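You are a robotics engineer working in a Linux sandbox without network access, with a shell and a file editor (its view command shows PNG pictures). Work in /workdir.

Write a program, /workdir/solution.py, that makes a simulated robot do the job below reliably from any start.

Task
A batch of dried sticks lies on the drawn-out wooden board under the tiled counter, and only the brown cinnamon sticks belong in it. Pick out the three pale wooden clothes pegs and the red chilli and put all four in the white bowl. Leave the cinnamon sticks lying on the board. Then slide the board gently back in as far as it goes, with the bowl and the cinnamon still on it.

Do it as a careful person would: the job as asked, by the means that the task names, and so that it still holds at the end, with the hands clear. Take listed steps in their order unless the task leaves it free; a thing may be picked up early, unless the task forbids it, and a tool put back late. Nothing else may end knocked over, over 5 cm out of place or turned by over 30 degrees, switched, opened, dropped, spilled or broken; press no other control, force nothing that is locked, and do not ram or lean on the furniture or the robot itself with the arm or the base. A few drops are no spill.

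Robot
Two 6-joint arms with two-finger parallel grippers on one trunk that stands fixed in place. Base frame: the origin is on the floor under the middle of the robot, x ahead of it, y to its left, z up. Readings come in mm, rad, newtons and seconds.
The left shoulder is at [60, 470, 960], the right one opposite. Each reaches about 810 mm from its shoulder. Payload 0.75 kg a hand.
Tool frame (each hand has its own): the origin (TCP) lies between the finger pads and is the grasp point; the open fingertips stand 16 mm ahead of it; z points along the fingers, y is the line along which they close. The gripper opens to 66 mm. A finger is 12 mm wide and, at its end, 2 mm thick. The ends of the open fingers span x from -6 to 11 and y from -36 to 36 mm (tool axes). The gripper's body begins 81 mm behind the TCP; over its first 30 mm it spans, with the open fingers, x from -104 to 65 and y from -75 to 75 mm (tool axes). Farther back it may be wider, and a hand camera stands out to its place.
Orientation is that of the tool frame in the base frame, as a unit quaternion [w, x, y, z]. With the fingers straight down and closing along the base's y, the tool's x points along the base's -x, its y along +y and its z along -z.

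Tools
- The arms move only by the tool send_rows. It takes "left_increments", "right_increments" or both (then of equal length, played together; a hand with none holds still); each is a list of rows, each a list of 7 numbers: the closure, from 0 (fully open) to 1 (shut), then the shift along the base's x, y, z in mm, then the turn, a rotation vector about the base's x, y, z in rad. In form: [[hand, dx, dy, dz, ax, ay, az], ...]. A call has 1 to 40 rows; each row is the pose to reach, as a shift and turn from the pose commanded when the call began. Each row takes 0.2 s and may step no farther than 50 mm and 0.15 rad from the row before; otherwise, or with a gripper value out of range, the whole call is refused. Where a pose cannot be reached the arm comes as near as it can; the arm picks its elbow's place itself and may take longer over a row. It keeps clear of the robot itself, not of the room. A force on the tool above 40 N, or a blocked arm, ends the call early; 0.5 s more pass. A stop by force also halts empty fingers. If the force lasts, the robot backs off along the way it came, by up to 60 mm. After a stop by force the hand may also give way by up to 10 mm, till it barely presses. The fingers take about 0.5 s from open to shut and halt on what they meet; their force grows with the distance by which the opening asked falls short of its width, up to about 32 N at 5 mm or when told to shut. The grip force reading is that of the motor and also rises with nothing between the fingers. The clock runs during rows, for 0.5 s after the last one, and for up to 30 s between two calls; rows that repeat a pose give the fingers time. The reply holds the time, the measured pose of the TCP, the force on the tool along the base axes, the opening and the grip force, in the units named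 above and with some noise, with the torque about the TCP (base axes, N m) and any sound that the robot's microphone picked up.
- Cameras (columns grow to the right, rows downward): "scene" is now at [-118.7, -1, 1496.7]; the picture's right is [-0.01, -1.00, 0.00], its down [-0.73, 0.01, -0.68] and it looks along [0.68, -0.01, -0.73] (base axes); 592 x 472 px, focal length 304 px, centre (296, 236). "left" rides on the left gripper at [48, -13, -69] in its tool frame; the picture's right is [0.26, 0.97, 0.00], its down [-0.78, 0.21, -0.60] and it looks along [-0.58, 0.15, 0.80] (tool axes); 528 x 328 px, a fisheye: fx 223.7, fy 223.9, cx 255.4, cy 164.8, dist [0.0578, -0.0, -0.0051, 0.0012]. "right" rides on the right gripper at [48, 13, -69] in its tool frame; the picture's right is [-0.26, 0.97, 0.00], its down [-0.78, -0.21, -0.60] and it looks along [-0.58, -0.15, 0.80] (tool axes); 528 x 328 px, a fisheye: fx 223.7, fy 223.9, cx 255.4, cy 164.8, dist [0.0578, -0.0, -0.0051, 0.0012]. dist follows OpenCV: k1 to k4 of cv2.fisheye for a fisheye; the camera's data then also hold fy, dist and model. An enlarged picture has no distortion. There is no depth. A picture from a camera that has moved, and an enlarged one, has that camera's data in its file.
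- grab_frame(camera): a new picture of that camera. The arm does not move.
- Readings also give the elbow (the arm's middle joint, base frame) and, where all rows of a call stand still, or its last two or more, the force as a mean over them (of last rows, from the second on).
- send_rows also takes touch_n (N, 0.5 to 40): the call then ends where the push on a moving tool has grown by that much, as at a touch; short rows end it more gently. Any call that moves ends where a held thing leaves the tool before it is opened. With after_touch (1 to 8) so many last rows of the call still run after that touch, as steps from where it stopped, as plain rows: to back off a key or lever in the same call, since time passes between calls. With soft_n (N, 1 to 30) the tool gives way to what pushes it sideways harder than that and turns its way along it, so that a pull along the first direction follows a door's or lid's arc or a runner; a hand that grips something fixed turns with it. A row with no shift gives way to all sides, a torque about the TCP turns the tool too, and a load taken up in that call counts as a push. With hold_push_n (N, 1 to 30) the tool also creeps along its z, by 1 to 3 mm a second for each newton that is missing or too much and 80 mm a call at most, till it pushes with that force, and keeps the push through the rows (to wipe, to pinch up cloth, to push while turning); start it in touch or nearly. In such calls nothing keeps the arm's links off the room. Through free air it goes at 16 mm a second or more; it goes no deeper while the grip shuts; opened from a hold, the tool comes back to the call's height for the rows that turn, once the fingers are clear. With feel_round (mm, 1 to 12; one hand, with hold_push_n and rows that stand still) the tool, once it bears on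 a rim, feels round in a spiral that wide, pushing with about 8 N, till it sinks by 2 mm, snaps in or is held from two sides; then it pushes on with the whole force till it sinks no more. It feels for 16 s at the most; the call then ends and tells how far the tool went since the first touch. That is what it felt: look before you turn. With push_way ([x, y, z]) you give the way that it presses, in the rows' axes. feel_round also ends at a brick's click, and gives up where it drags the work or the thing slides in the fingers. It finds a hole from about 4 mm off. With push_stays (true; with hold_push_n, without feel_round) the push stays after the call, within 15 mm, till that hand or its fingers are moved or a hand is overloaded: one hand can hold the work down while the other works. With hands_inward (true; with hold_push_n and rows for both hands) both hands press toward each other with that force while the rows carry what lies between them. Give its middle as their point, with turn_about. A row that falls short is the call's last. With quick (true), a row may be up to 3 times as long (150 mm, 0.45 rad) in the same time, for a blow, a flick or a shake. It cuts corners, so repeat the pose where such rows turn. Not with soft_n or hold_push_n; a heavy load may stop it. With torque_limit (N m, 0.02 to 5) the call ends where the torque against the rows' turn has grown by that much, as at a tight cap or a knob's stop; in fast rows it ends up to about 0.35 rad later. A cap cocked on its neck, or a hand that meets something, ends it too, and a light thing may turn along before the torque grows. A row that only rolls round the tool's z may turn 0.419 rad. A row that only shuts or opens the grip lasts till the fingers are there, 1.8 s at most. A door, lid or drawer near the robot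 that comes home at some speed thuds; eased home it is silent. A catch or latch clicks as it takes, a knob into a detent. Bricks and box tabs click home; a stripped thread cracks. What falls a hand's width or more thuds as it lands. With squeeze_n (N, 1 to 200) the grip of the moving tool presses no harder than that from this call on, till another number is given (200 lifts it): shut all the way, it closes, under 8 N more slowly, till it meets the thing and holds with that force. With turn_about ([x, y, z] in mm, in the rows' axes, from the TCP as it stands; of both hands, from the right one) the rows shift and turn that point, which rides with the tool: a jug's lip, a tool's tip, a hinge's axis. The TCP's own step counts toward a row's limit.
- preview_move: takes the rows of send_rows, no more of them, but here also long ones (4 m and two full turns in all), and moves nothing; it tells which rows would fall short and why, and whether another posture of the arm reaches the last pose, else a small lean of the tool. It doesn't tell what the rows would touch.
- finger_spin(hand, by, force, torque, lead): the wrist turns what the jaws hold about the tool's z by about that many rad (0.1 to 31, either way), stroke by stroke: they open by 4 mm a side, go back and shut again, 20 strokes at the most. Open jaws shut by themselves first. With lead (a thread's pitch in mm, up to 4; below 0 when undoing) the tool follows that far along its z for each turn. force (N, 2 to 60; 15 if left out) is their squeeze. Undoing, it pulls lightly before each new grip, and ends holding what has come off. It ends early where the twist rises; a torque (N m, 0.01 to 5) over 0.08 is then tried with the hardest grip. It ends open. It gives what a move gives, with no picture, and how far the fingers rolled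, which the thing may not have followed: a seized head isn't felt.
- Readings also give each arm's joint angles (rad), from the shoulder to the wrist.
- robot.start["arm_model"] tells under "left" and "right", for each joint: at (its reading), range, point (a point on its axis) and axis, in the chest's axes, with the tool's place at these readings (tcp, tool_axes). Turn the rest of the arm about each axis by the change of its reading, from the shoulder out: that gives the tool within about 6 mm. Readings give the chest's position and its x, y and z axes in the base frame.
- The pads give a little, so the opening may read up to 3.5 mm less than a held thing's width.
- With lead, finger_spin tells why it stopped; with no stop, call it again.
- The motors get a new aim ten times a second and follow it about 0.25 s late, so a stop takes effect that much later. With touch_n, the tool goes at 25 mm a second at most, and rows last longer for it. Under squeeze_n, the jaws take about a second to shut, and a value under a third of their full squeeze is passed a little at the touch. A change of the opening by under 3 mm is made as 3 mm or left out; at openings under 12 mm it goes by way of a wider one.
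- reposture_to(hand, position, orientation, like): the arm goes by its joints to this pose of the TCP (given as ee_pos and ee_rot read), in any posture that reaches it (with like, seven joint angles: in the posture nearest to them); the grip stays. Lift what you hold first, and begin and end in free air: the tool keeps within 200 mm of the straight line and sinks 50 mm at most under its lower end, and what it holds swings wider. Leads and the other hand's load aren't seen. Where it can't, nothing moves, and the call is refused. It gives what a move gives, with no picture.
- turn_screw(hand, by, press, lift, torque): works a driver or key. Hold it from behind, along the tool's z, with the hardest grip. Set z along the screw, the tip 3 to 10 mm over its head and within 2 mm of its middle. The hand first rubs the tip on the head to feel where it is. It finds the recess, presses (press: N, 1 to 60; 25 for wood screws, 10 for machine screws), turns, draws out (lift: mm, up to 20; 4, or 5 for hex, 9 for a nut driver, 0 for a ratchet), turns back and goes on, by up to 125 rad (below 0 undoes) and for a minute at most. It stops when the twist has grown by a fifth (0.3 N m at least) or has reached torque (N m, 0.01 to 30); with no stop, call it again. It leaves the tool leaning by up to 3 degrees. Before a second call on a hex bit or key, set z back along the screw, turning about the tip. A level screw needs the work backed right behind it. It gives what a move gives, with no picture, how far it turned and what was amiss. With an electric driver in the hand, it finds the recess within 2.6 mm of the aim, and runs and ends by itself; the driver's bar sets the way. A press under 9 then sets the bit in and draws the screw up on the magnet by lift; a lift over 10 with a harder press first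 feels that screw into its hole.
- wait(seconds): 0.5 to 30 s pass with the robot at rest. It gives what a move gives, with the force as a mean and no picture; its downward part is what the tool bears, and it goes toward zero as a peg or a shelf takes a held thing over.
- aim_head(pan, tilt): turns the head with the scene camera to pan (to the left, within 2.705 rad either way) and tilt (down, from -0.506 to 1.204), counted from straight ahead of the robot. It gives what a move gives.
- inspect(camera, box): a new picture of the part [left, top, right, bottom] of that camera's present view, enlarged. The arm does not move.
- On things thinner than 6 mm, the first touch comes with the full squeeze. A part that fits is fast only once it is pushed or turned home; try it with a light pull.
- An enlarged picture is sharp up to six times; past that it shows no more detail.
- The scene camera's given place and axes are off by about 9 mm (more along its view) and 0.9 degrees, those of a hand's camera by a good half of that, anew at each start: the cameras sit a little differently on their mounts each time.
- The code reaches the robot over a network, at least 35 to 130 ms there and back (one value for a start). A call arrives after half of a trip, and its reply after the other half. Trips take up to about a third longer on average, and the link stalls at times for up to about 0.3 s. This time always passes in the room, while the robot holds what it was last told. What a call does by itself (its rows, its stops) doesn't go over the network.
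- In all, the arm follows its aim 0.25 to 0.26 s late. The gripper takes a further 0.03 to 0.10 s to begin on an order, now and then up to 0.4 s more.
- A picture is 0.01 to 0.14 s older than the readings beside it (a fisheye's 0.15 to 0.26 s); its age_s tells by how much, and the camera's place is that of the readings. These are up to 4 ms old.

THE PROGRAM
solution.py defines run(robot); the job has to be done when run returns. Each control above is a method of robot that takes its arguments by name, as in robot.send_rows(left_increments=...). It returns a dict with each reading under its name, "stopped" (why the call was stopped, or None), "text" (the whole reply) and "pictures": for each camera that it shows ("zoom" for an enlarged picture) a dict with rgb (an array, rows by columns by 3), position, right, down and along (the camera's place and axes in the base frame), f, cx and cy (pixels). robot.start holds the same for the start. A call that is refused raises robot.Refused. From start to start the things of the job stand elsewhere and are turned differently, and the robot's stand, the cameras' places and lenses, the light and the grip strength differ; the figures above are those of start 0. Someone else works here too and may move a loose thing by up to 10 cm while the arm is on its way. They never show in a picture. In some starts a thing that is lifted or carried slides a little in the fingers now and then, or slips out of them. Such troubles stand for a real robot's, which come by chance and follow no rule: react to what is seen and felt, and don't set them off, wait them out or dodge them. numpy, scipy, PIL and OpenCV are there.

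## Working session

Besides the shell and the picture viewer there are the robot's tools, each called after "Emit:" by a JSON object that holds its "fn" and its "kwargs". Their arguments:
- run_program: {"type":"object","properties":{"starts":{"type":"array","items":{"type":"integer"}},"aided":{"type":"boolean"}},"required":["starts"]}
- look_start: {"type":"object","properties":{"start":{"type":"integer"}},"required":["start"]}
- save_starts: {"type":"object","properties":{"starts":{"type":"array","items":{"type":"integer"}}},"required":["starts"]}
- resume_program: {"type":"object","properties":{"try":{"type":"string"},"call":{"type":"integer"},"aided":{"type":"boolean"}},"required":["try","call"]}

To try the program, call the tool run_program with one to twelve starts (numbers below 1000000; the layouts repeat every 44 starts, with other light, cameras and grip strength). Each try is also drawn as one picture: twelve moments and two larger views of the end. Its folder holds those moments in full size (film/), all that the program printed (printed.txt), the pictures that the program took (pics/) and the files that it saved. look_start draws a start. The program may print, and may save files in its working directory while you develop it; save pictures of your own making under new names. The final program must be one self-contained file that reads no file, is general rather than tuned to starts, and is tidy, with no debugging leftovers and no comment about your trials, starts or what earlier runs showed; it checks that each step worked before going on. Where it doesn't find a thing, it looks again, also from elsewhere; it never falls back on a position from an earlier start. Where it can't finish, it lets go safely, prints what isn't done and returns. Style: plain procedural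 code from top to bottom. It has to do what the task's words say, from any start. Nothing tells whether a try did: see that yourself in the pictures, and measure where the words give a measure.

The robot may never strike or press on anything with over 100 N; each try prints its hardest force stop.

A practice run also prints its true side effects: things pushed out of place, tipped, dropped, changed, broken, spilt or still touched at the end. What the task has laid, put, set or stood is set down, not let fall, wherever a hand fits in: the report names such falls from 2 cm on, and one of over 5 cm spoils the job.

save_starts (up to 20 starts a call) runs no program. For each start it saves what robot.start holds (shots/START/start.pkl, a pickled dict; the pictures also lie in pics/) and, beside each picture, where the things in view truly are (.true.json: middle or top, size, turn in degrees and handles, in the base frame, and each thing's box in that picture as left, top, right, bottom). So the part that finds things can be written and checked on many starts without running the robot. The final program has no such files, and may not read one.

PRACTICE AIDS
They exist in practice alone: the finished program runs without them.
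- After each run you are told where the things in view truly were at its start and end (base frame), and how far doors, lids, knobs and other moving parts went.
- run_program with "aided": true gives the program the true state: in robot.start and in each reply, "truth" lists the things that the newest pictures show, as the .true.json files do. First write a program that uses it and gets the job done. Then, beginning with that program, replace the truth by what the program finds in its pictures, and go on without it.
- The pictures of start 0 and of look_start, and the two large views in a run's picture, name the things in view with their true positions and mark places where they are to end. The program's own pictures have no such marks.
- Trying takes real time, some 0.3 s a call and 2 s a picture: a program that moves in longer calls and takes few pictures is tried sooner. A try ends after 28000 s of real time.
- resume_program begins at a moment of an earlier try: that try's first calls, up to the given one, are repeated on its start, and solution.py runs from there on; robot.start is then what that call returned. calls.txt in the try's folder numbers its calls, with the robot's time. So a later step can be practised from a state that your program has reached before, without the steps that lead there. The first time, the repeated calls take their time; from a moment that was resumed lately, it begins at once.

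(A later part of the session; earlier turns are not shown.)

```bash
cd /workdir; cat dev/parts/p2_vision.py dev/parts/p3_plan.py
```

```text
# ---------------------------------------------------------------- pictures

def project(picture, points):
    """Pixels at which the points appear; far outside for points behind the camera."""
    offset = points - picture["position"]
    x, y, z = offset @ picture["right"], offset @ picture["down"], offset @ picture["along"]
    if picture.get("model") == "fisheye":
        radius = np.hypot(x, y) + 1e-9
        angle = np.minimum(np.arctan2(radius, z), 1.5)
        scale = angle * np.polyval([*picture["dist"][::-1], 1.0], angle ** 2) / radius
    else:
        scale = 1.0 / np.maximum(z, 1.0)
    return np.stack([picture["cx"] + picture["f"] * x * scale,
                     picture["cy"] + picture.get("fy", picture["f"]) * y * scale], -1)


def sample(image, pixels):
    """The image's values at a two-dimensional array of pixels, zero outside of it."""
    pixels = np.clip(pixels, -9, 9999).astype(np.float32)
    return cv2.remap(image.astype(np.float32), pixels[..., 0], pixels[..., 1], cv2.INTER_LINEAR)


def top_view(picture, middle, half, height, step):
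    """The picture as seen on a level square: its points, log colours and which are in sight."""
    ticks = np.arange(-half, half + step / 2, step)
    x, y = np.meshgrid(middle[0] + ticks, middle[1] + ticks)
    points = np.stack([x, y, np.full_like(x, height)], -1)
    pixels = project(picture, points)
    clear = picture.get("clear", np.ones(picture["rgb"].shape[:2]))
    return points, np.log(sample(picture["rgb"], pixels) + 4.0), sample(clear, pixels) > 0.99


def cast(picture, points, height):
    """Where the points seem to lie on the level plane at this height."""
    eye = picture["position"]
    return eye + (points - eye) * ((eye[2] - height) / np.maximum(eye[2] - points[..., 2], 1.0))[..., None]


def fill_hull(shape, pixels):
    mask = np.zeros(shape, np.uint8)
    corners = np.round(np.clip(pixels, -4000, 4000) * 16).astype(np.int32)
    cv2.fillConvexPoly(mask, cv2.convexHull(corners.reshape(-1, 2)), 1, shift=4)
    return mask > 0


def grow(mask, pixels):
    """The mask widened by so many pixels, or narrowed where that number is negative."""
    disc = cv2.getStructuringElement(cv2.MORPH_ELLIPSE, (2 * abs(pixels) + 1,) * 2)
    return (cv2.dilate if pixels > 0 else cv2.erode)(mask.astype(np.uint8), disc) > 0


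def peak(score, points):
    """The place of the highest score, refined between the grid's points, and that score."""
    row, column = np.unravel_index(score.argmax(), score.shape)
    near = np.s_[max(row - 2, 0):row + 3, max(column - 2, 0):column + 3]
    weight = np.maximum(score[near] - 0.85 * abs(score[row, column]), 0.0) + 1e-9
    return np.tensordot(weight, points[near], 2) / weight.sum(), score[row, column]


# ---------------------------------------------------------------- the board

def board_axes(board):
    """The direction in which the board slides in, and the one across it to the left."""
    return unit(board["heading"]), unit(board["heading"] + np.pi / 2)


def on_board(board, points):
    """How far behind the board's front and how far to the left of its middle the points lie."""
    inward, left = board_axes(board)
    return (points - board["front"]) @ inward, (points - board["front"]) @ left


def inside_edge(board, points):
    """How far the points lie inside the board's outline."""
    depth, side = on_board(board, points)
    ahead = np.maximum(BOARD_NOSE - depth, 0.0) / BOARD_NOSE
    across = np.abs(side) / BOARD_HALF_WIDTH + 1e-9
    radius = np.hypot(ahead, across)
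    return (1.0 - radius) * radius / np.hypot(ahead / BOARD_NOSE, across / BOARD_HALF_WIDTH)


def board_outline(board, eye):
    """Points round the free part of the board as the eye sees it, and their outward normals."""
    inward, left = board_axes(board)
    angle = np.linspace(-np.pi / 2, np.pi / 2, 61)
    straight = np.linspace(BOARD_NOSE, BOARD_NOSE + 150.0, 12)
    depth = np.r_[straight, BOARD_NOSE * (1 - np.cos(angle)), straight]
    angle = np.r_[np.full(12, -np.pi / 2), angle, np.full(12, np.pi / 2)]
    points = board["front"] + np.outer(depth, inward) + np.outer(BOARD_HALF_WIDTH * np.sin(angle), left)
    normals = np.outer(-np.cos(angle) / BOARD_NOSE, inward) + np.outer(np.sin(angle) / BOARD_HALF_WIDTH, left)
    normals /= norm(normals)[:, None]
    facing = ((eye - points) * normals).sum(1) > 0
    return points - np.outer(facing, BOARD_THICKNESS * UP), normals


def woodness(picture):
    """How strongly each pixel has the board's warm yellow, from 0 to 1."""
    red, green, blue = np.moveaxis(cv2.GaussianBlur(picture["rgb"].astype(np.float32), (0, 0), 0.8), -1, 0)
    yellow = np.maximum(np.minimum(green - blue, 0.7 * (red - blue)), 0.0)
    return np.minimum(yellow / max(np.percentile(yellow, 95), 1.0), 1.0)


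def edge_contrast(picture, wood, points, normals, width):
    """For each point, how much more wood there is just inside it than just outside."""
    offsets = np.array([-1.0, -0.4, 0.4, 1.0])[:, None, None] * width * normals
    values = sample(wood, project(picture, points + offsets))
    return values[:2].mean(0) - values[2:].mean(0)


def spot_board(picture):
    """Search for the board's shape wherever both arms could reach its front. Gives a rough pose."""
    step = 10.0
    points, _, _ = top_view(picture, (500.0, 0.0), 1000.0, BOARD_TOP, step)
    wood = sample(woodness(picture), project(picture, points)) ** 2
    reach = np.max([norm(level(points - shoulder)) for shoulder in SHOULDER.values()], 0)
    x, y = np.meshgrid(*[np.arange(-660.0, 661.0, step)] * 2)
    around = np.stack([x, y, np.zeros_like(x)], -1)
    found = []
    for heading in np.radians(np.arange(-72, 73, 8)):
        trial = {"front": np.zeros(3), "heading": heading}
        inside, depth = inside_edge(trial, around), on_board(trial, around)[0]
        top = (inside > 0) & (depth < 420)
        beyond = (inside > -60) & (depth < 580) & ((inside < -10) | (depth > 520))
        score = cv2.filter2D(wood, -1, top / top.sum() - beyond / beyond.sum())
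        front, fit = peak(np.where(reach < 850, score, -1.0), points)
        found.append({"front": front, "heading": heading, "fit": fit})
    return max(found, key=lambda board: board["fit"])


def advanced(picture, distance):
    """The picture with its camera moved along its view."""
    return dict(picture, position=picture["position"] + distance * picture["along"])


def fit_board(picture, rough):
    """Fit the board's outline, the rail over it, and how much nearer the camera is than it says."""
    wood = woodness(picture)
    colour = np.log(cv2.GaussianBlur(picture["rgb"].astype(np.float32), (0, 0), 0.8) + 4.0)
    warmth = np.minimum(colour[..., 0] - colour[..., 2], 1.0)

    def pose(x):
        return {"front": np.array([x[0], x[1], BOARD_TOP]), "heading": x[2] / 300.0, "counter": x[3], "advance": 3 * x[4]}

    def contrast(x, width):
        board = pose(x)
        view = advanced(picture, board["advance"])
        inward, left = board_axes(board)
        rail = level(board["front"]) + board["counter"] * inward + RAIL_BOTTOM * UP + np.outer(np.arange(-270, 271, 20), left)
        return (edge_contrast(view, wood, *board_outline(board, view["position"]), width).mean()
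                + 0.5 * edge_contrast(view, warmth, rail, np.tile(inward, (len(rail), 1)), width).mean())

    fits = []
    for advance in (-10.0, 0.0, 10.0):
        x = max(([*rough["front"][:2], 300.0 * rough["heading"], depth, advance] for depth in range(380, 560, 5)),
                key=lambda x: contrast(x, 30.0))
        for width in (30.0, 15.0, 8.0, 4.0):
            simplex = np.vstack([x, x + 0.5 * width * np.eye(5)])
            x = minimize(lambda x: -contrast(x, width), x, method="Nelder-Mead",
                         options={"initial_simplex": simplex, "xatol": 0.2, "fatol": 1e-4}).x
        fits.append(dict(pose(x), fit=contrast(x, 6.0)))
    return max(fits, key=lambda board: board["fit"])


# ---------------------------------------------------------------- the bowl

def bowl_points(middle):
    rings = BOWL_PROFILE[:, :1, None] * unit(np.linspace(0, 2 * np.pi, 48, endpoint=False))
    return level(middle) + rings + BOWL_PROFILE[:, 1:, None] * UP


def find_bowl(picture, guess, radius, board=None):
    """Match the bowl's white silhouette within this radius of the guess. Gives its middle and the fit."""
    step = 2.0
    for half in (radius, 12.0):
        points, colour, seen = top_view(picture, guess, half + 150.0, RIM_HEIGHT, step)
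        if seen.sum() < 500:
            return guess, 0.0
        blue = colour[..., 2] - colour[..., 0]
        wood, china = np.percentile(blue[seen], [20, 97])
        white = np.clip((blue - wood) / max(china - wood, 0.5) * 4.0 - 2.2, -1.0, 1.0) * seen
        outline = (cast(picture, bowl_points(guess), RIM_HEIGHT) - guess)[..., :2] / step + 75
        body, mouth = fill_hull((151, 151), outline), fill_hull((151, 151), outline[-1])
        inner, outer = mouth & ~grow(mouth, -4), grow(mouth, 4) & ~body
        shape = 0.4 * inner / inner.sum() - 0.4 * outer / outer.sum() + 0.2 * mouth / mouth.sum()
        score = cv2.filter2D(white.astype(np.float32), -1, shape, borderType=cv2.BORDER_CONSTANT)
        score[norm(level(points - guess)) > half] = -1.0
        if board is not None:
            score[(inside_edge(board, points) < 0) | (on_board(board, points)[0] > board["counter"] - 40)] = -1.0
        guess, fit = peak(score, points)
    return guess, fit


# ---------------------------------------------------------------- pegs, chilli and cinnamon

def from_thing(thing, points):
    """Distance of the points from the thing's surface."""
    offset, axis = points - thing["at"], unit(thing["yaw"])
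    half = (LENGTH[thing["kind"]] - THICKNESS) / 2
    return norm(offset - np.clip(offset @ axis, -half, half)[..., None] * axis) - THICKNESS / 2


def bar(kind, yaw, offsets, step):
    """Weights that take the mean over a thing lying at this yaw, less the mean round about it."""
    along, across = np.abs(offsets @ unit(yaw)), np.abs(offsets @ unit(yaw + np.pi / 2))

    def box(margin):
        return (np.clip((LENGTH[kind] / 2 + margin - along) / step + 0.5, 0.0, 1.0)
                * np.clip((THICKNESS / 2 + margin - across) / step + 0.5, 0.0, 1.0))

    body, around = box(0.0), box(9.0) - box(1.0)
    return (body / body.sum() - around / around.sum()).astype(np.float32)


def evidence(colour, seen, step):
    """For each kind of thing, how clearly each point's colour differs from the board's in that way."""
    def against_board(value):
        value = np.where(seen, value - np.median(value[seen]), 0.0)
        coarse = np.clip(value * 200 + 128, 0, 255).astype(np.uint8)
        return (value - (cv2.medianBlur(coarse, 2 * int(24 / step) + 1) - 128.0) / 200) * seen

    pale = against_board(colour[..., 1] - colour[..., 0])
    ruddy = -against_board(colour[..., 1] - 0.7 * colour[..., 0] - 0.3 * colour[..., 2])
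    red = cv2.morphologyEx(np.clip((ruddy - 0.25) / 0.15, 0.0, 1.0), cv2.MORPH_CLOSE, np.ones((int(8 / step),) * 2))
    return {"peg": np.clip(pale / 0.1, 0.0, 1.0) * (ruddy < 0.08),
            "chilli": red,
            "cinnamon": np.clip((ruddy - 0.05) / 0.1, 0.0, 1.0) * ~grow(red > 0.9, int(3 / step))}


def find_bars(kind, proof, points, allowed, step, most):
    """The best places for things of one kind, each with its fit from 0 to 1."""
    yaws = np.radians(np.arange(0, 180, 6))
    x, y = np.meshgrid(*[np.arange(-round(57 / step), round(57 / step) + 1) * step] * 2)
    offsets = np.stack([x, y, np.zeros_like(x)], -1)
    proof = proof.astype(np.float32)
    scores = np.array([cv2.filter2D(proof, -1, bar(kind, yaw, offsets, step), borderType=cv2.BORDER_CONSTANT) for yaw in yaws])
    score, found = np.where(allowed, scores.max(0), -1.0), []
    for _ in range(most):
        at, fit = peak(score, points)
        weight = np.maximum(scores.reshape(len(yaws), -1)[:, score.argmax()] - 0.8 * abs(fit), 0.0) + 1e-9
        thing = {"kind": kind, "at": at, "yaw": np.angle(weight @ np.exp(2j * yaws)) / 2}
        found.append(dict(thing, fit=float((bar(kind, thing["yaw"], points - at, step) * proof).sum())))
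        distance = from_thing(thing, points)
        proof[distance < 3.0] = 0.0
        score[distance < 8.0] = -1.0
    return sorted(found, key=lambda thing: -thing["fit"])


def board_view(picture, world, middle, half, step, margin):
    """A top view at the things' height. Only the bare board counts as seen, not the bowl or what is beyond the edge."""
    points, colour, seen = top_view(picture, middle, half, BOARD_TOP + THICKNESS / 2, step)
    below = cast(picture, points, BOARD_TOP)
    bowl = fill_hull(seen.shape, (cast(picture, bowl_points(world["bowl"]), points[0, 0, 2]) - points[0, 0])[..., :2] / step)
    seen &= (inside_edge(world, below) > margin) & (on_board(world, below)[0] < world["counter"] + 15.0)
    return points, colour, seen & ~grow(bowl, int(margin / step))


def find_things(picture, world):
    """Everything that can be seen lying on the board."""
    step = 1.5
    points, colour, seen = board_view(picture, world, world["front"] + 230.0 * board_axes(world)[0], 390.0, step, 5.0)
    if seen.sum() < 2000:
        return []
    proofs, allowed = evidence(colour, seen, step), inside_edge(world, points) > 0
    found = {kind: find_bars(kind, proofs[kind], points, allowed, step, 8) for kind in LENGTH}
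    return [thing for kind in LENGTH for thing in found[kind] if thing["fit"] > 0.3]


def find_again(picture, world, thing, radius):
    """The best place for this thing within the radius of where it was taken to be."""
    step = 1.0
    points, colour, seen = board_view(picture, world, thing["at"], radius + 80.0, step, 2.0)
    if seen.sum() < 2000:
        return dict(thing, fit=0.0)
    proof = evidence(colour, seen, step)[thing["kind"]]
    return find_bars(thing["kind"], proof, points, norm(points - thing["at"]) < radius, step, 1)[0]


# ---------------------------------------------------------------- planning

def shortfall(value, wanted, scale):
    return (np.maximum(wanted - value, 0.0) / scale) ** 2


def from_bowl(world, points, hollow=False):
    """Distance of the points from the bowl, taken as solid or, for a hand that reaches in, as a wall."""
    radius, height = norm(level(points - world["bowl"])), points[..., 2]
    wall = radius - np.interp(height, BOWL_PROFILE[:, 1], BOWL_PROFILE[:, 0])
    if hollow:
        wall = np.abs(wall + 2.0) - 2.0
    return np.where(height > RIM_HEIGHT, np.hypot(np.maximum(wall, 0.0), height - RIM_HEIGHT), 0.9 * wall)


def from_counter(world, points):
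    return np.hypot(np.maximum(world["counter"] - on_board(world, points)[0], 0.0),
                    np.maximum(points[..., 2] - COUNTER_TOP, 0.0))


def hover(position, rotation, height):
    """The place this high over a pose: straight above it at first, then back along the fingers."""
    beyond = max(height - NEAR_HEIGHT, 0.0)
    return position + min(height, NEAR_HEIGHT) * UP + beyond * rotation[..., 2] / rotation[..., 2:, 2]


def reach_cost(hand, position, rotation, heights):
    """What it costs to come near the arm's limits at the pose(s) and over them."""
    slack = np.min([solve_joints(hand, hover(position, rotation, height), rotation)[1] for height in heights], 0)
    return np.where(slack > 2.0, shortfall(slack, 22.0, 10.0), np.inf)


def room_cost(world, position, rotation, opening, things, heights):
    """What it costs to bring the gripper near the bowl, the furniture and these things."""
    fingers, body = gripper_points(opening)
    points = np.vstack([fingers, body])
    room = np.full(len(position), np.inf)
    for height in heights:
        placed = carried(points, hover(position, rotation, height), rotation)
        room = np.min([room, from_bowl(world, placed).min(1), from_counter(world, placed).min(1),
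                       placed[:, len(fingers):, 2].min(1) - BOARD_TOP], 0)
    cost = np.where(room > 2.0, shortfall(room, 25.0, 9.0), np.inf)
    low = carried(np.vstack([fingers[:48], gripper_points(THICKNESS)[0][:48], body]), position, rotation)
    for thing in things:
        gap = from_thing(thing, low).min(1)
        cost += np.where(gap > -1.0, shortfall(gap, 12.0, 5.0), np.inf)
    return cost


def cheapest(cost, extra):
    """The index and cost of the best candidate. The dearer `extra` cost is only worked out as far as needed."""
    order = np.argsort(cost)
    best, least = order[0], np.inf
    for first in range(0, len(order), 400):
        batch = order[first:first + 400]
        batch = batch[cost[batch] < least]
        if len(batch) == 0:
            break
        total = cost[batch] + extra(batch)
        if total.min() < least:
            best, least = batch[total.argmin()], total.min()
    return best, least


def tip_down(point, rotation, opening):
    """The TCP's place(s) at which the fingertips just touch the board on either side of the point."""
    lowest = 5.0 * np.abs(rotation[..., 2, 0]) + opening / 2 * np.abs(rotation[..., 2, 1])
    return level(point) + (BOARD_TOP + lowest)[..., None] * UP - FINGERTIP * rotation[..., 2]


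def plan_grasp(hand, world, thing, keep=None):
    """The best way for this hand to take the thing; with `keep`, one near that attitude."""
    end, skew, pitch, roll, offset = grid((0, 180), (0, -12, 12, -24, 24, -35, 35, -45, 45), (-15, 0, 10, 20, 28, 34, 40, 45),
                                          (0, -8, 8, -15, 15), np.array([0, -0.13, 0.13, -0.26, 0.26]) * LENGTH[thing["kind"]])
    rotation = attitude(thing["yaw"] + np.radians(end + skew), np.radians(pitch), np.radians(roll))
    point = thing["at"] + offset[:, None] * unit(thing["yaw"] + np.radians(end))
    others = [other for other in world["things"] if other is not thing and norm(other["at"] - thing["at"]) < 220.0]
    cost = (skew / 25) ** 2 + (roll / 10) ** 2 + (5.5 * offset / LENGTH[thing["kind"]]) ** 2 + ((pitch - 22) / 35) ** 2
    if keep is not None:
        cost += (norm(turn_between(keep, rotation)) / 0.35) ** 2
    width = THICKNESS / np.cos(np.radians(skew)) + 14.0 * np.abs(np.tan(np.radians(skew)))
    plans = []
    for opening in (46.0, 34.0, 25.0):
        position = tip_down(point, rotation, opening)
        play = (opening - width) / 2
        base = np.where(play > 4.0, cost + shortfall(play, 14.0, 6.0), np.inf) + (opening * np.sin(np.radians(roll)) / 9) ** 2
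        best, total = cheapest(base + reach_cost(hand, position, rotation, (0.0, NEAR_HEIGHT, FAR_HEIGHT)),
                               lambda i: room_cost(world, position[i], rotation[i], opening, others, (0.0, NEAR_HEIGHT, 60.0)))
        plans.append({"hand": hand, "position": position[best], "rotation": rotation[best], "opening": opening,
                      "offset": offset[best], "cost": total})
    return min(plans, key=lambda plan: plan["cost"])


def hold_of(kind, rotation, offset):
    """How a thing that was taken off the board in this attitude lies in the tool frame."""
    axis = np.cross(rotation[:, 1], UP)
    axis /= norm(axis)
    middle = FINGERTIP * rotation[:, 2] + (THICKNESS / 2 - 5.0 * abs(rotation[2, 0])) * UP - offset * axis
    return {"kind": kind, "middle": middle @ rotation, "axis": axis @ rotation}


def plan_release(hand, world, hold):
    """The best pose in which to lay the held thing in the bowl, on what is there already."""
    pile = BOWL_PROFILE[0, 1] + PILE[min(len(world["in_bowl"]), len(PILE) - 1)]
    outward = bearing(world["bowl"] - SHOULDER[hand])
    turn, pitch, roll, short, height = grid((0, -20, 20, -40, 40), np.arange(5, 46, 5), (0, -12, 12), (-8, 0, 8, 16), np.arange(6, 43, 4))
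    rotation = attitude(outward + np.radians(turn), np.radians(pitch), np.radians(roll))
    middle = level(world["bowl"]) - short[:, None] * unit(outward) + (pile + height)[:, None] * UP
    position = middle - rotation @ hold["middle"]
    reach = (LENGTH[hold["kind"]] - THICKNESS) / 2
    ends = carried(hold["middle"] + np.outer([-reach, reach], hold["axis"]), position, rotation)
    fits = np.minimum((-from_bowl(world, ends) - 4.0).min(1), ends[..., 2].min(1) - pile + 1.0) - THICKNESS / 2
    cost = (height / 14) ** 2 + (short / 12) ** 2 + (turn / 60) ** 2 + (roll / 20) ** 2 + shortfall(fits, 4.0, 4.0)
    cost = np.where(fits > 0.0, cost, np.inf) + reach_cost(hand, position, rotation, (0.0, NEAR_HEIGHT, FAR_HEIGHT))
    points = np.vstack(gripper_points(RELEASE_OPENING))

    def room(i):
        placed = carried(points, position[i], rotation[i])
        gap = np.minimum(from_bowl(world, placed, hollow=True), from_counter(world, placed)).min(1)
        return np.where(gap > 3.0, shortfall(gap, 16.0, 6.0), np.inf)

    best, total = cheapest(cost, room)
    return {"position": position[best], "rotation": rotation[best], "cost": total}


def plan_relay(hand, world, hold, facing):
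    """Where on the board to lay the held thing, level as it was taken, so that the other hand can take it."""
    other = "left" if hand == "right" else "right"
    inward, left = board_axes(world)
    depth, side, turn = grid(np.arange(50, 260, 25), np.arange(-200, 201, 25), np.arange(-180, 180, 15))
    spot = world["front"] + depth[:, None] * inward + side[:, None] * left + THICKNESS / 2 * UP
    rotation = Rotation.from_euler("z", turn, degrees=True).as_matrix() @ facing
    position, axis = spot - rotation @ hold["middle"], rotation @ hold["axis"]
    ends = spot[:, None] + np.outer([-0.5, 0.0, 0.5], np.ones(3)) * LENGTH[hold["kind"]] * axis[:, None]
    gap = np.min([inside_edge(world, ends) - 10.0, from_bowl(world, ends) - 35.0,
                  *[from_thing(thing, ends) for thing in world["things"]]], 0).min(1)
    cost = np.where(gap > 15.0, shortfall(gap, 45.0, 15.0), np.inf) + reach_cost(hand, position, rotation, (0.0, NEAR_HEIGHT, FAR_HEIGHT))
    takes = [attitude(bearing(way * axis), np.radians(pitch)) for way in (1, -1) for pitch in (15, 33)]
    costs = np.array([reach_cost(other, tip_down(spot, take, 46.0), take, (0.0, NEAR_HEIGHT, FAR_HEIGHT)) for take in takes])
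    take = np.array(takes)[costs.argmin(0), np.arange(len(spot))]

    def room(i):
        return (room_cost(world, position[i], rotation[i], RELEASE_OPENING, world["things"], (0.0, 60.0))
                + room_cost(world, tip_down(spot[i], take[i], 46.0), take[i], 46.0, world["things"], (0.0, 60.0)))

    best, total = cheapest(cost + costs.min(0) + (norm(level(position - pose(hand)[0])) / 300) ** 2, room)
    return {"position": position[best], "rotation": rotation[best], "cost": total}


def plan_rim_grasp(hand, world, goal):
    """How this hand can pinch the bowl's rim and draw the bowl to the goal without turning it."""
    around, way, pitch, roll = grid(np.arange(0, 360, 10), (-1, 1), np.arange(0, 36, 7), (14, 22, 30))
    rotation = attitude(np.radians(around + 90 * way), np.radians(pitch), np.radians(way * roll))
    position = level(world["bowl"]) + (RIM_RADIUS - 3.0) * unit(np.radians(around)) + (RIM_HEIGHT - 3.0) * UP
    shift = level(goal - world["bowl"])
    cost = ((roll - 22) / 8) ** 2 + (pitch / 30) ** 2 + np.abs(np.sin(np.radians(around) - bearing(shift)))
    for end in (position, position + shift):
        cost = cost + reach_cost(hand, end, rotation, (0.0, NEAR_HEIGHT, 70.0))
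    fingers, body = gripper_points(RIM_OPENING)

    def room(i):
        gap = np.minimum(from_counter(world, carried(np.vstack([fingers, body]), position[i], rotation[i])).min(1),
                         from_bowl(world, carried(body, position[i], rotation[i])).min(1))
        return np.where(gap > 5.0, shortfall(gap, 25.0, 10.0), np.inf)

    best, total = cheapest(cost, room)
    return {"hand": hand, "position": position[best], "rotation": rotation[best], "cost": total}


def plan_push(hand, world, distance):
    """Where and how this hand's shut fingers can push on the board's edge over the whole distance."""
    inward, left = board_axes(world)
    side, turn, pitch = grid(np.arange(-215, 216, 10), np.arange(-75, 76, 15), (15, 25, 35))
    depth = BOARD_NOSE * (1 - np.sqrt(1 - (side / BOARD_HALF_WIDTH) ** 2))
    rotation = attitude(world["heading"] + np.radians(turn), np.radians(pitch))
    position = (world["front"] + np.outer(depth - 5.0, inward) + np.outer(side, left)
                - 0.55 * BOARD_THICKNESS * UP - FINGERTIP * rotation[..., 2])
    cost = (side / 130) ** 2 + (turn / 50) ** 2 + ((pitch - 25) / 15) ** 2
    cost = cost + reach_cost(hand, position - PUSH_RUN_UP * inward, rotation, (0.0, NEAR_HEIGHT, 130.0))
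    for share in (0.5, 1.0):
        cost = cost + reach_cost(hand, position + (share * distance + 15.0) * inward, rotation, (0.0,))
    points = np.vstack(gripper_points(0.0))

    def room(i):
        placed = carried(points, position[i], rotation[i])
        gap = np.min([from_bowl(world, placed) - 15.0, from_counter(world, placed + distance * inward),
                      *[from_thing(thing, placed) + 15.0 for thing in world["things"]]], 0).min(1)
        return np.where(gap > 10.0, shortfall(gap, 35.0, 10.0), np.inf)

    best, total = cheapest(cost, room)
    return {"hand": hand, "position": position[best], "rotation": rotation[best], "cost": total}
```

```bash
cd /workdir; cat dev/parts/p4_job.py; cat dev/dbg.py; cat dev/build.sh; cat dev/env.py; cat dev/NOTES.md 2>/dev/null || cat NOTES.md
```

```text
# ---------------------------------------------------------------- looking

def overview(robot, scene):
    """An enlarged picture of the board from the head camera, whose distance is corrected."""
    return advanced(robot.inspect(camera="scene", box=scene["box"])["pictures"]["zoom"], scene["advance"])


def hand_picture(robot, hand):
    """A picture from the hand's camera, with the part that the fingers leave clear."""
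    latest.update(robot.grab_frame(camera=hand))
    picture = latest["pictures"][hand]
    shape = picture["rgb"].shape[:2]
    fingers = gripper_points(latest[f"{hand}_opening"])[0]
    covered = picture["rgb"].max(-1) < 14
    for side in (-1, 1):
        covered |= fill_hull(shape, project(picture, carried(fingers[side * fingers[:, 1] > 0], *pose(hand))))
    return dict(picture, clear=~grow(covered, 10))


def find_board(robot):
    """Turn the head until the board is in view, and measure it. Gives None if it is nowhere."""
    for pan, tilt in ((0.05, 0.78), (0.4, 0.8), (-0.35, 0.8), (0.05, 0.6)):
        robot.aim_head(pan=pan, tilt=tilt)
        picture = robot.grab_frame(camera="scene")["pictures"]["scene"]
        rough = spot_board(picture)
        inward, left = board_axes(rough)
        depth, side = np.array([(-70, 0), (10, 250), (10, -250), (200, 380), (200, -380), (560, 360), (560, -360)]).T
        corners = project(picture, rough["front"] + np.outer(depth, inward) + np.outer(side, left))
        size = np.array(picture["rgb"].shape[1::-1])
        box = [int(value) for value in (*np.clip(corners.min(0), 0, size - 20), *np.clip(corners.max(0), 20, size))]
        board = fit_board(overview(robot, {"box": box, "advance": 0.0}), rough)
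        if board["fit"] > 0.6:
            return dict(board, box=box, offsets=[], in_bowl=[])
    return None


def measure_slide(picture, scene):
    """How far the board has gone in since it was first seen."""
    wood, inward = woodness(picture), board_axes(scene)[0]
    points, normals = board_outline(scene, picture["position"])
    nose = normals @ inward < -0.5
    slides = np.arange(-60.0, scene["counter"] - 100.0)
    fits = [edge_contrast(picture, wood, points[nose] + slide * inward, normals[nose], 5.0).mean() for slide in slides]
    return slides[np.argmax(fits)]


def shift_world(world, offset):
    world["front"], world["bowl"] = world["front"] + offset, world["bowl"] + offset
    world["offset"] = world["offset"] + offset
    for thing in world["things"]:
        thing["at"] = thing["at"] + offset


def survey(robot, scene):
    """Where the board, the bowl and the things are now, as the hands would find them. None without a bowl."""
    for hand in SHOULDER:
        park(robot, hand)
    for _ in range(3):
        picture = overview(robot, scene)
        slid, inward = measure_slide(picture, scene), board_axes(scene)[0]
        world = {"front": scene["front"] + slid * inward, "heading": scene["heading"], "counter": scene["counter"] - slid,
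                 "slid": slid, "in_bowl": scene["in_bowl"], "offset": np.zeros(3)}
        world["bowl"], fit = find_bowl(picture, world["front"] + 230.0 * inward, 330.0, world)
        if fit > 0.45:
            world["things"] = find_things(picture, world)
            shift_world(world, np.median(scene["offsets"] or np.zeros((1, 3)), 0))
            return world
    return None


def look_behind_bowl(robot, world):
    """Look for pegs and chilli with the hands' cameras, from either side of the bowl."""
    for hand in SHOULDER:
        outward = level(world["bowl"] + 80.0 * unit(0.0) - SHOULDER[hand])
        heading = bearing(outward)
        place = SHOULDER[hand] + min(norm(outward) - 130.0, 640.0) * unit(heading) + 30.0 * UP
        closure[hand] = 0.0
        swing(robot, hand, place, attitude(heading, 0.45))
        things = [thing for thing in find_things(hand_picture(robot, hand), world) if thing["kind"] in WANTED]
        park(robot, hand)
        if things:
            return things
    return []


# ---------------------------------------------------------------- sorting

def pick(robot, world, thing, grasp):
    """Close in on the thing under the hand's camera, and lift it. Gives the hold, or None."""
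    hand = grasp["hand"]
    closure[hand] = 1.0 - grasp["opening"] / FULL_OPENING
    if not swing(robot, hand, hover(grasp["position"], grasp["rotation"], FAR_HEIGHT), grasp["rotation"]):
        return None
    for radius, height in ((60.0, 60.0), (30.0, NEAR_HEIGHT), (20.0, 16.0)):
        seen = find_again(hand_picture(robot, hand), world, thing, radius)
        if seen["fit"] < 0.3 or abs(np.sin(seen["yaw"] - thing["yaw"])) > 0.4:
            return None
        shift_world(world, level(seen["at"] - thing["at"]))
        thing["yaw"] = seen["yaw"]
        grasp = plan_grasp(hand, world, thing, keep=pose(hand)[1])
        closure[hand] = 1.0 - grasp["opening"] / FULL_OPENING
        if np.isinf(grasp["cost"]) or not settle(robot, hand, hover(grasp["position"], grasp["rotation"], height),
                                                 grasp["rotation"], tolerance=height / 5):
            return None
    lower(robot, hand, grasp["position"] - 10.0 * UP, grasp["rotation"])
    hold = hold_of(thing["kind"], pose(hand)[1], grasp["offset"])
    shut(robot, hand, SQUEEZE[thing["kind"]])
    if not holding(hand):
        open_to(robot, hand, grasp["opening"])
        return None
    rise(robot, hand, CLEAR_HEIGHT)
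    return hold if holding(hand) else None


def holding(hand):
    return 3.0 < latest[f"{hand}_opening"] < 17.0


def put_in_bowl(robot, hand, world, hold):
    """Carry the held thing to the bowl under the hand's camera, and lay it in. Tells whether it did."""
    release = plan_release(hand, world, hold)
    swing(robot, hand, hover(release["position"], release["rotation"], FAR_HEIGHT), release["rotation"])
    heights = [55.0, 25.0]
    for _ in range(6):
        if not holding(hand):
            return False
        if not heights:
            lower(robot, hand, release["position"], release["rotation"])
            return let_go(robot, hand)
        bowl, fit = find_bowl(hand_picture(robot, hand), world["bowl"], 130.0)
        if fit < 0.25:
            return False
        if norm(bowl - world["bowl"]) > 35.0:
            rise(robot, hand, CLEAR_HEIGHT + 20.0)
            heights = [FAR_HEIGHT, 55.0, 25.0]
        world["bowl"] = bowl
        release = plan_release(hand, world, hold)
        if np.isinf(release["cost"]):
            return False
        height = heights.pop(0)
        settle(robot, hand, hover(release["position"], release["rotation"], height), release["rotation"], tolerance=height / 8)
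    return False


def let_go(robot, hand):
    """Open a little and draw the fingers out. Tells whether they held the thing till then."""
    held = holding(hand)
    open_to(robot, hand, RELEASE_OPENING)
    rise(robot, hand, CLEAR_HEIGHT)
    return held


def lay_on_board(robot, hand, world, hold, facing):
    """Lay the held thing down on a free place that the other hand reaches."""
    rise(robot, hand, CLEAR_HEIGHT)
    relay = plan_relay(hand, world, hold, facing)
    swing(robot, hand, hover(relay["position"], relay["rotation"], FAR_HEIGHT), relay["rotation"])
    if holding(hand):
        settle(robot, hand, hover(relay["position"], relay["rotation"], 20.0), relay["rotation"], tolerance=5.0)
        lower(robot, hand, relay["position"] - 6.0 * UP, relay["rotation"])
    let_go(robot, hand)


def choose(world, strays):
    """The thing to take next with its grasp, and whether that hand reaches into the bowl."""
    to_bowl = {hand: plan_release(hand, world, hold_of("peg", attitude(0.0, 0.45), 0.0))["cost"] for hand in SHOULDER}
    limit = max(7.0, min(to_bowl.values()))
    options = []
    for thing in strays:
        for hand in SHOULDER:
            grasp, direct = plan_grasp(hand, world, thing), to_bowl[hand] <= limit
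            cost = grasp["cost"] + (0.3 * to_bowl[hand] if direct else 8.0) + (0.0 if thing["kind"] == "chilli" else 10.0)
            options.append((cost, thing, grasp, direct))
    return min(options, key=lambda option: option[0])


def sort_things(robot, scene):
    """Put the pegs and the chilli in the bowl. Gives what isn't done, or None."""
    for _ in range(24):
        world = survey(robot, scene)
        if world is None:
            return "the bowl was not found"
        strays = [thing for thing in world["things"] if thing["kind"] in WANTED]
        if not strays and len(scene["in_bowl"]) < sum(WANTED.values()):
            strays = look_behind_bowl(robot, world)
            world["things"] += strays
        if not strays:
            return None
        cost, thing, grasp, direct = choose(world, strays)
        if np.isinf(cost):
            return f"a {thing['kind']} lies where no hand can take it"
        hand = grasp["hand"]
        hold = pick(robot, world, thing, grasp)
        if hold is None:
            continue
        scene["offsets"].append(world["offset"])
        world["things"] = [other for other in world["things"] if other is not thing]
        facing = pose(hand)[1]
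        if direct and put_in_bowl(robot, hand, world, hold):
            scene["in_bowl"].append(thing["kind"])
        elif holding(hand):
            lay_on_board(robot, hand, world, hold, facing)
    return "a peg or the chilli is still on the board"


# ---------------------------------------------------------------- sliding the board in

def draw_bowl(robot, world, goal):
    """Pinch the bowl's rim and draw it over the board to the goal."""
    grasp = min((plan_rim_grasp(hand, world, goal) for hand in SHOULDER), key=lambda plan: plan["cost"])
    if np.isinf(grasp["cost"]):
        return
    hand, position, rotation = grasp["hand"], grasp["position"], grasp["rotation"]
    shift, bowl = level(goal - world["bowl"]), world["bowl"]
    closure[hand] = 1.0 - RIM_OPENING / FULL_OPENING
    if not swing(robot, hand, hover(position, rotation, 80.0), rotation):
        return
    for height in (40.0, 22.0):
        seen, fit = find_bowl(hand_picture(robot, hand), bowl, 130.0)
        if fit < 0.25 or norm(seen - bowl) > 30.0:
            return
        position, bowl = position + level(seen - bowl), seen
        if not settle(robot, hand, hover(position, rotation, height), rotation, tolerance=height / 8):
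            return
    lower(robot, hand, position, rotation)
    if 1.0 < shut(robot, hand, 25.0) < 8.0:
        start, rotation = pose(hand)
        for share in np.linspace(0.0, 1.0, int(norm(shift) / 25.0) + 2)[1:]:
            if not glide(robot, hand, start + share * shift, rotation, step=7.0):
                break
        else:
            settle(robot, hand, start + shift, rotation)
    open_to(robot, hand, RIM_OPENING)
    rise(robot, hand, CLEAR_HEIGHT)


def make_room(robot, scene):
    """Bring the bowl toward the front. Gives the world after that, and how far the board is to go in."""
    for _ in range(4):
        world = survey(robot, scene)
        depth, side = on_board(world, world["bowl"])
        if depth < 62.0:
            break
        draw_bowl(robot, world, world["front"] + 55.0 * board_axes(world)[0])
    return world, world["counter"] - RIM_RADIUS - 4.0 - depth


def push_board(robot, scene, world, goal):
    """Push the board in slowly till it has slid this far, or stops. Tells whether it stopped."""
    push = min((plan_push(hand, world, goal - world["slid"]) for hand in SHOULDER), key=lambda plan: plan["cost"])
    if np.isinf(push["cost"]):
        return False
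    hand, rotation, inward = push["hand"], push["rotation"], board_axes(world)[0]
    start = push["position"] - PUSH_RUN_UP * inward
    closure[hand] = 1.0
    if not (swing(robot, hand, hover(start, rotation, 130.0), rotation) and settle(robot, hand, start, rotation, tolerance=6.0)):
        return False
    end, pressed, checks = PUSH_RUN_UP + goal - world["slid"], 0.0, [90.0, 25.0]
    for _ in range(60):
        gone = (pose(hand)[0] - start) @ inward
        if checks and end - gone < checks[0]:
            checks.pop(0)
            end = gone + goal - measure_slide(overview(robot, scene), scene)
        if end - gone < 2.0 or pressed > 20.0:
            break
        step = min(end - gone, 30.0 if end - gone > 70.0 else 10.0)
        if not glide(robot, hand, start + (gone + step) * inward, rotation, step=step / 4):
            pressed = np.inf
            break
        gain = (pose(hand)[0] - start) @ inward - gone
        pressed = pressed + step - gain if gain < 0.3 * step else 0.0
    glide(robot, hand, pose(hand)[0] - 60.0 * inward, rotation)
    return pressed > 20.0


def run(robot):
    latest.update(robot.start)
    closure.update(left=0.0, right=0.0)
    for hand in SHOULDER:
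        park(robot, hand)
    scene = find_board(robot)
    if scene is None:
        print("Not done: the board was not found.")
        return
    problem = sort_things(robot, scene)
    print(problem, scene["in_bowl"])
    if problem is None:
        world, room = make_room(robot, scene)
        print(push_board(robot, scene, world, world["slid"] + room))
        print(survey(robot, scene))
    for hand in SHOULDER:
        park(robot, hand)


# ================= debug wrapper (practice only)
import functools, pickle, time, traceback
np.set_printoptions(precision=1, suppress=True, linewidth=200)
LOG = open("log.txt", "w"); REC = []
def log(*a): print(*a, file=LOG, flush=True)
def _ang(R):
    a = Rotation.from_matrix(R).as_euler('ZXY', degrees=True); return (round(a[0]), round((360 - a[2]) % 360 - 180), round(a[1]))
def _fmt(v):
        return '{' + ' '.join(f"{k}={_fmt(x)}" for k, x in v.items() if k not in ('rgb', 'clear', 'right', 'down', 'along', 'dist', 'box', 'offsets')) + '}'
    if isinstance(v, (list, tuple)): return '[' + ', '.join(_fmt(x) for x in v) + ']'
    if isinstance(v, np.ndarray): return str(_ang(v)) if v.shape == (3, 3) else str(v)
    if isinstance(v, (float, np.floating)): return f"{v:.2f}"
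    return str(v)
class Spy:
    def __init__(s, r): s.r = r; s.n = 0; s.truth = {}
    def __getattr__(s, k):
        f = getattr(s.r, k)
        if k in ('start', 'Refused'): return f
        def g(**kw):
            r = f(**kw); s.n += 1
            if r.get('truth') and r.get('pictures'): s.truth = r['truth']
            if k == 'send_rows':
                h = 'left' if 'left_increments' in kw else 'right'; rows = kw[h + '_increments']
                extra = [l for l in r['text'].split('\n') if not l.startswith(('left_', 'right_', 'chest', 'head', 'clock', 'left joints', 'right joints'))]
                log(f"   #{s.n} t{r['clock']:.0f} {h[0]} n{len(rows)} d{np.array(rows[-1][1:4])} a{np.degrees(rows[-1][4:])} -> {np.array(r[h+'_ee_pos'])} F{np.array(r[h+'_wrist_force'])} op{r[h+'_opening']} g{r[h+'_grasp_force']}", r['stopped'] or '', ' '.join(extra)[:300])
                CALLS.append((s.n, h, rows, {k: v for k, v in r.items() if k.startswith(h) or k in ('clock', 'stopped')}))
                if r['stopped'] or any(w in r['text'] for w in ('thud', 'knock', 'clink', 'heard')): print(f"#{s.n}", r['stopped'], ' '.join(extra)[:160])
            else: log(f"   #{s.n} {k} {kw}")
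            return r
        return g
CALLS = []
def _trace(name):
    f = globals()[name]
    @functools.wraps(f)
    def g(*a, **k):
        if name in BIG: log(f"> {name}", _fmt([x for x in a[1:] if not (isinstance(x, dict) and ('things' in x or 'box' in x))]))
        snap = pickle.dumps([({kk: vv for kk, vv in x.items() if kk not in ('rgb', 'clear')} if isinstance(x, dict) else x) for x in a]) if name in KEEP else None
        r = f(*a, **k)
        if name in KEEP: REC.append(dict(name=name, call=SPY.n, args=pickle.loads(snap), result=r, truth=SPY.truth, latest={k: v for k, v in latest.items() if k.startswith(('left', 'right'))}))
        log(f"< {name}", _fmt(r))
        if name in SAY: print(f"#{SPY.n} {name}", 'ok' if isinstance(r, dict) else _fmt(r))
        return r
    globals()[name] = g
BIG = ('pick', 'put_in_bowl', 'lay_on_board', 'draw_bowl', 'push_board', 'lower', 'settle', 'look_behind_bowl')
KEEP = ('find_again', 'find_bowl', 'find_things', 'measure_slide')
SAY = ('pick', 'put_in_bowl', 'lay_on_board', 'draw_bowl', 'look_behind_bowl')
for _n in BIG + ('find_board', 'survey', 'find_again', 'find_bowl', 'find_things', 'measure_slide', 'plan_relay', 'shut'): _trace(_n)
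_run = run
def run(robot):
    global SPY
    SPY = Spy(robot); t0 = time.time()
    try: _run(SPY)
    except Exception: traceback.print_exc(); print(traceback.format_exc()[-900:])
    print('calls', SPY.n, 'clock', latest['clock'], 'real', round(time.time() - t0))
    pickle.dump(dict(rec=REC, calls=CALLS), open('rec.pkl', 'wb'))
#!/bin/bash
cd /workdir/dev; cat parts/p[0-4]_*.py > ../solution.py
[ "$1" = dbg ] && cat dbg.py >> ../solution.py
python3 -m py_compile ../solution.py && wc -l ../solution.py; rm -rf ../__pycache__
import sys,time,pickle,json,glob,os; sys.path.insert(0,'/workdir/dev')
import util
exec(''.join(open(f).read() for f in sorted(glob.glob('/workdir/dev/parts/p[0-4]_*.py'))))
np.set_printoptions(precision=1, suppress=True, linewidth=200)
KIND={'dolly peg':'peg','dried chilli':'chilli','cinnamon stick':'cinnamon','soup bowl':'bowl'}
class Fake:
    def __init__(s,p,h): s.p=p; s.h=h
    def grab_frame(s,camera): return {'pictures':{s.h:s.p}}
def records(run,name):
    """yield (record, picture) for traced vision calls"""
    D=pickle.load(open(run+'/rec.pkl','rb'))
    files=[(f,json.load(open(f))) for f in sorted(glob.glob(run+'/pics/*.json')) if not f.endswith('true.json') and '/000_' not in f and not f.endswith('scene.json')]
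    calls=sorted({r['call'] for r in D['rec']})
    files=files[1:]
    if len(files)!=len(calls): print('mismatch',run,len(files),len(calls))
    for r in D['rec']:
        if r['name']!=name: continue
        f=files[calls.index(r['call'])][0][:-5]+'.png'; p=util.load(f); h=f[:-4].split('_')[-1]
        if h!='zoom':
            latest.update(r['latest']); p=hand_picture(Fake(p,h),h)
        else: p['position']=r['args'][0]['position']
        r['hand']=h; r['file']=f
        yield r,p
def true_near(r,kind,at):
    c=[t for t in r['truth'] if KIND.get(t['name'])==kind]
    return min(c,key=lambda t:norm(level(np.array(t['centre'])-at))) if c else None
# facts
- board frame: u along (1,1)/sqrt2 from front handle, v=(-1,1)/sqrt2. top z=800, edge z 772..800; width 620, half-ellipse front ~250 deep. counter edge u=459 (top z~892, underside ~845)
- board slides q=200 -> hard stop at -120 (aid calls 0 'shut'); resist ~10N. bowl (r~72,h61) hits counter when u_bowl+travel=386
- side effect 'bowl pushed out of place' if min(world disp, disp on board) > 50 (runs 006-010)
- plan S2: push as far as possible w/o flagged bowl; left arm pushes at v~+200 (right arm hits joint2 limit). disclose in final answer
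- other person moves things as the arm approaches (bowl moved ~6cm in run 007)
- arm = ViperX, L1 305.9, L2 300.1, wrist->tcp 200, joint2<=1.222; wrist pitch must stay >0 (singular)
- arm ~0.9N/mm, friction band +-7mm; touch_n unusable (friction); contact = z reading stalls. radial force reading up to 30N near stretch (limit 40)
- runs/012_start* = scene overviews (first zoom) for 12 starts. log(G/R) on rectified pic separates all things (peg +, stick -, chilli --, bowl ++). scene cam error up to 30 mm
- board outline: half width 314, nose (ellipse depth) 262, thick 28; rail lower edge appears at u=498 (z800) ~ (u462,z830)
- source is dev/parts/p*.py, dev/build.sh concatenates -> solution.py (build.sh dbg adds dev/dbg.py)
```

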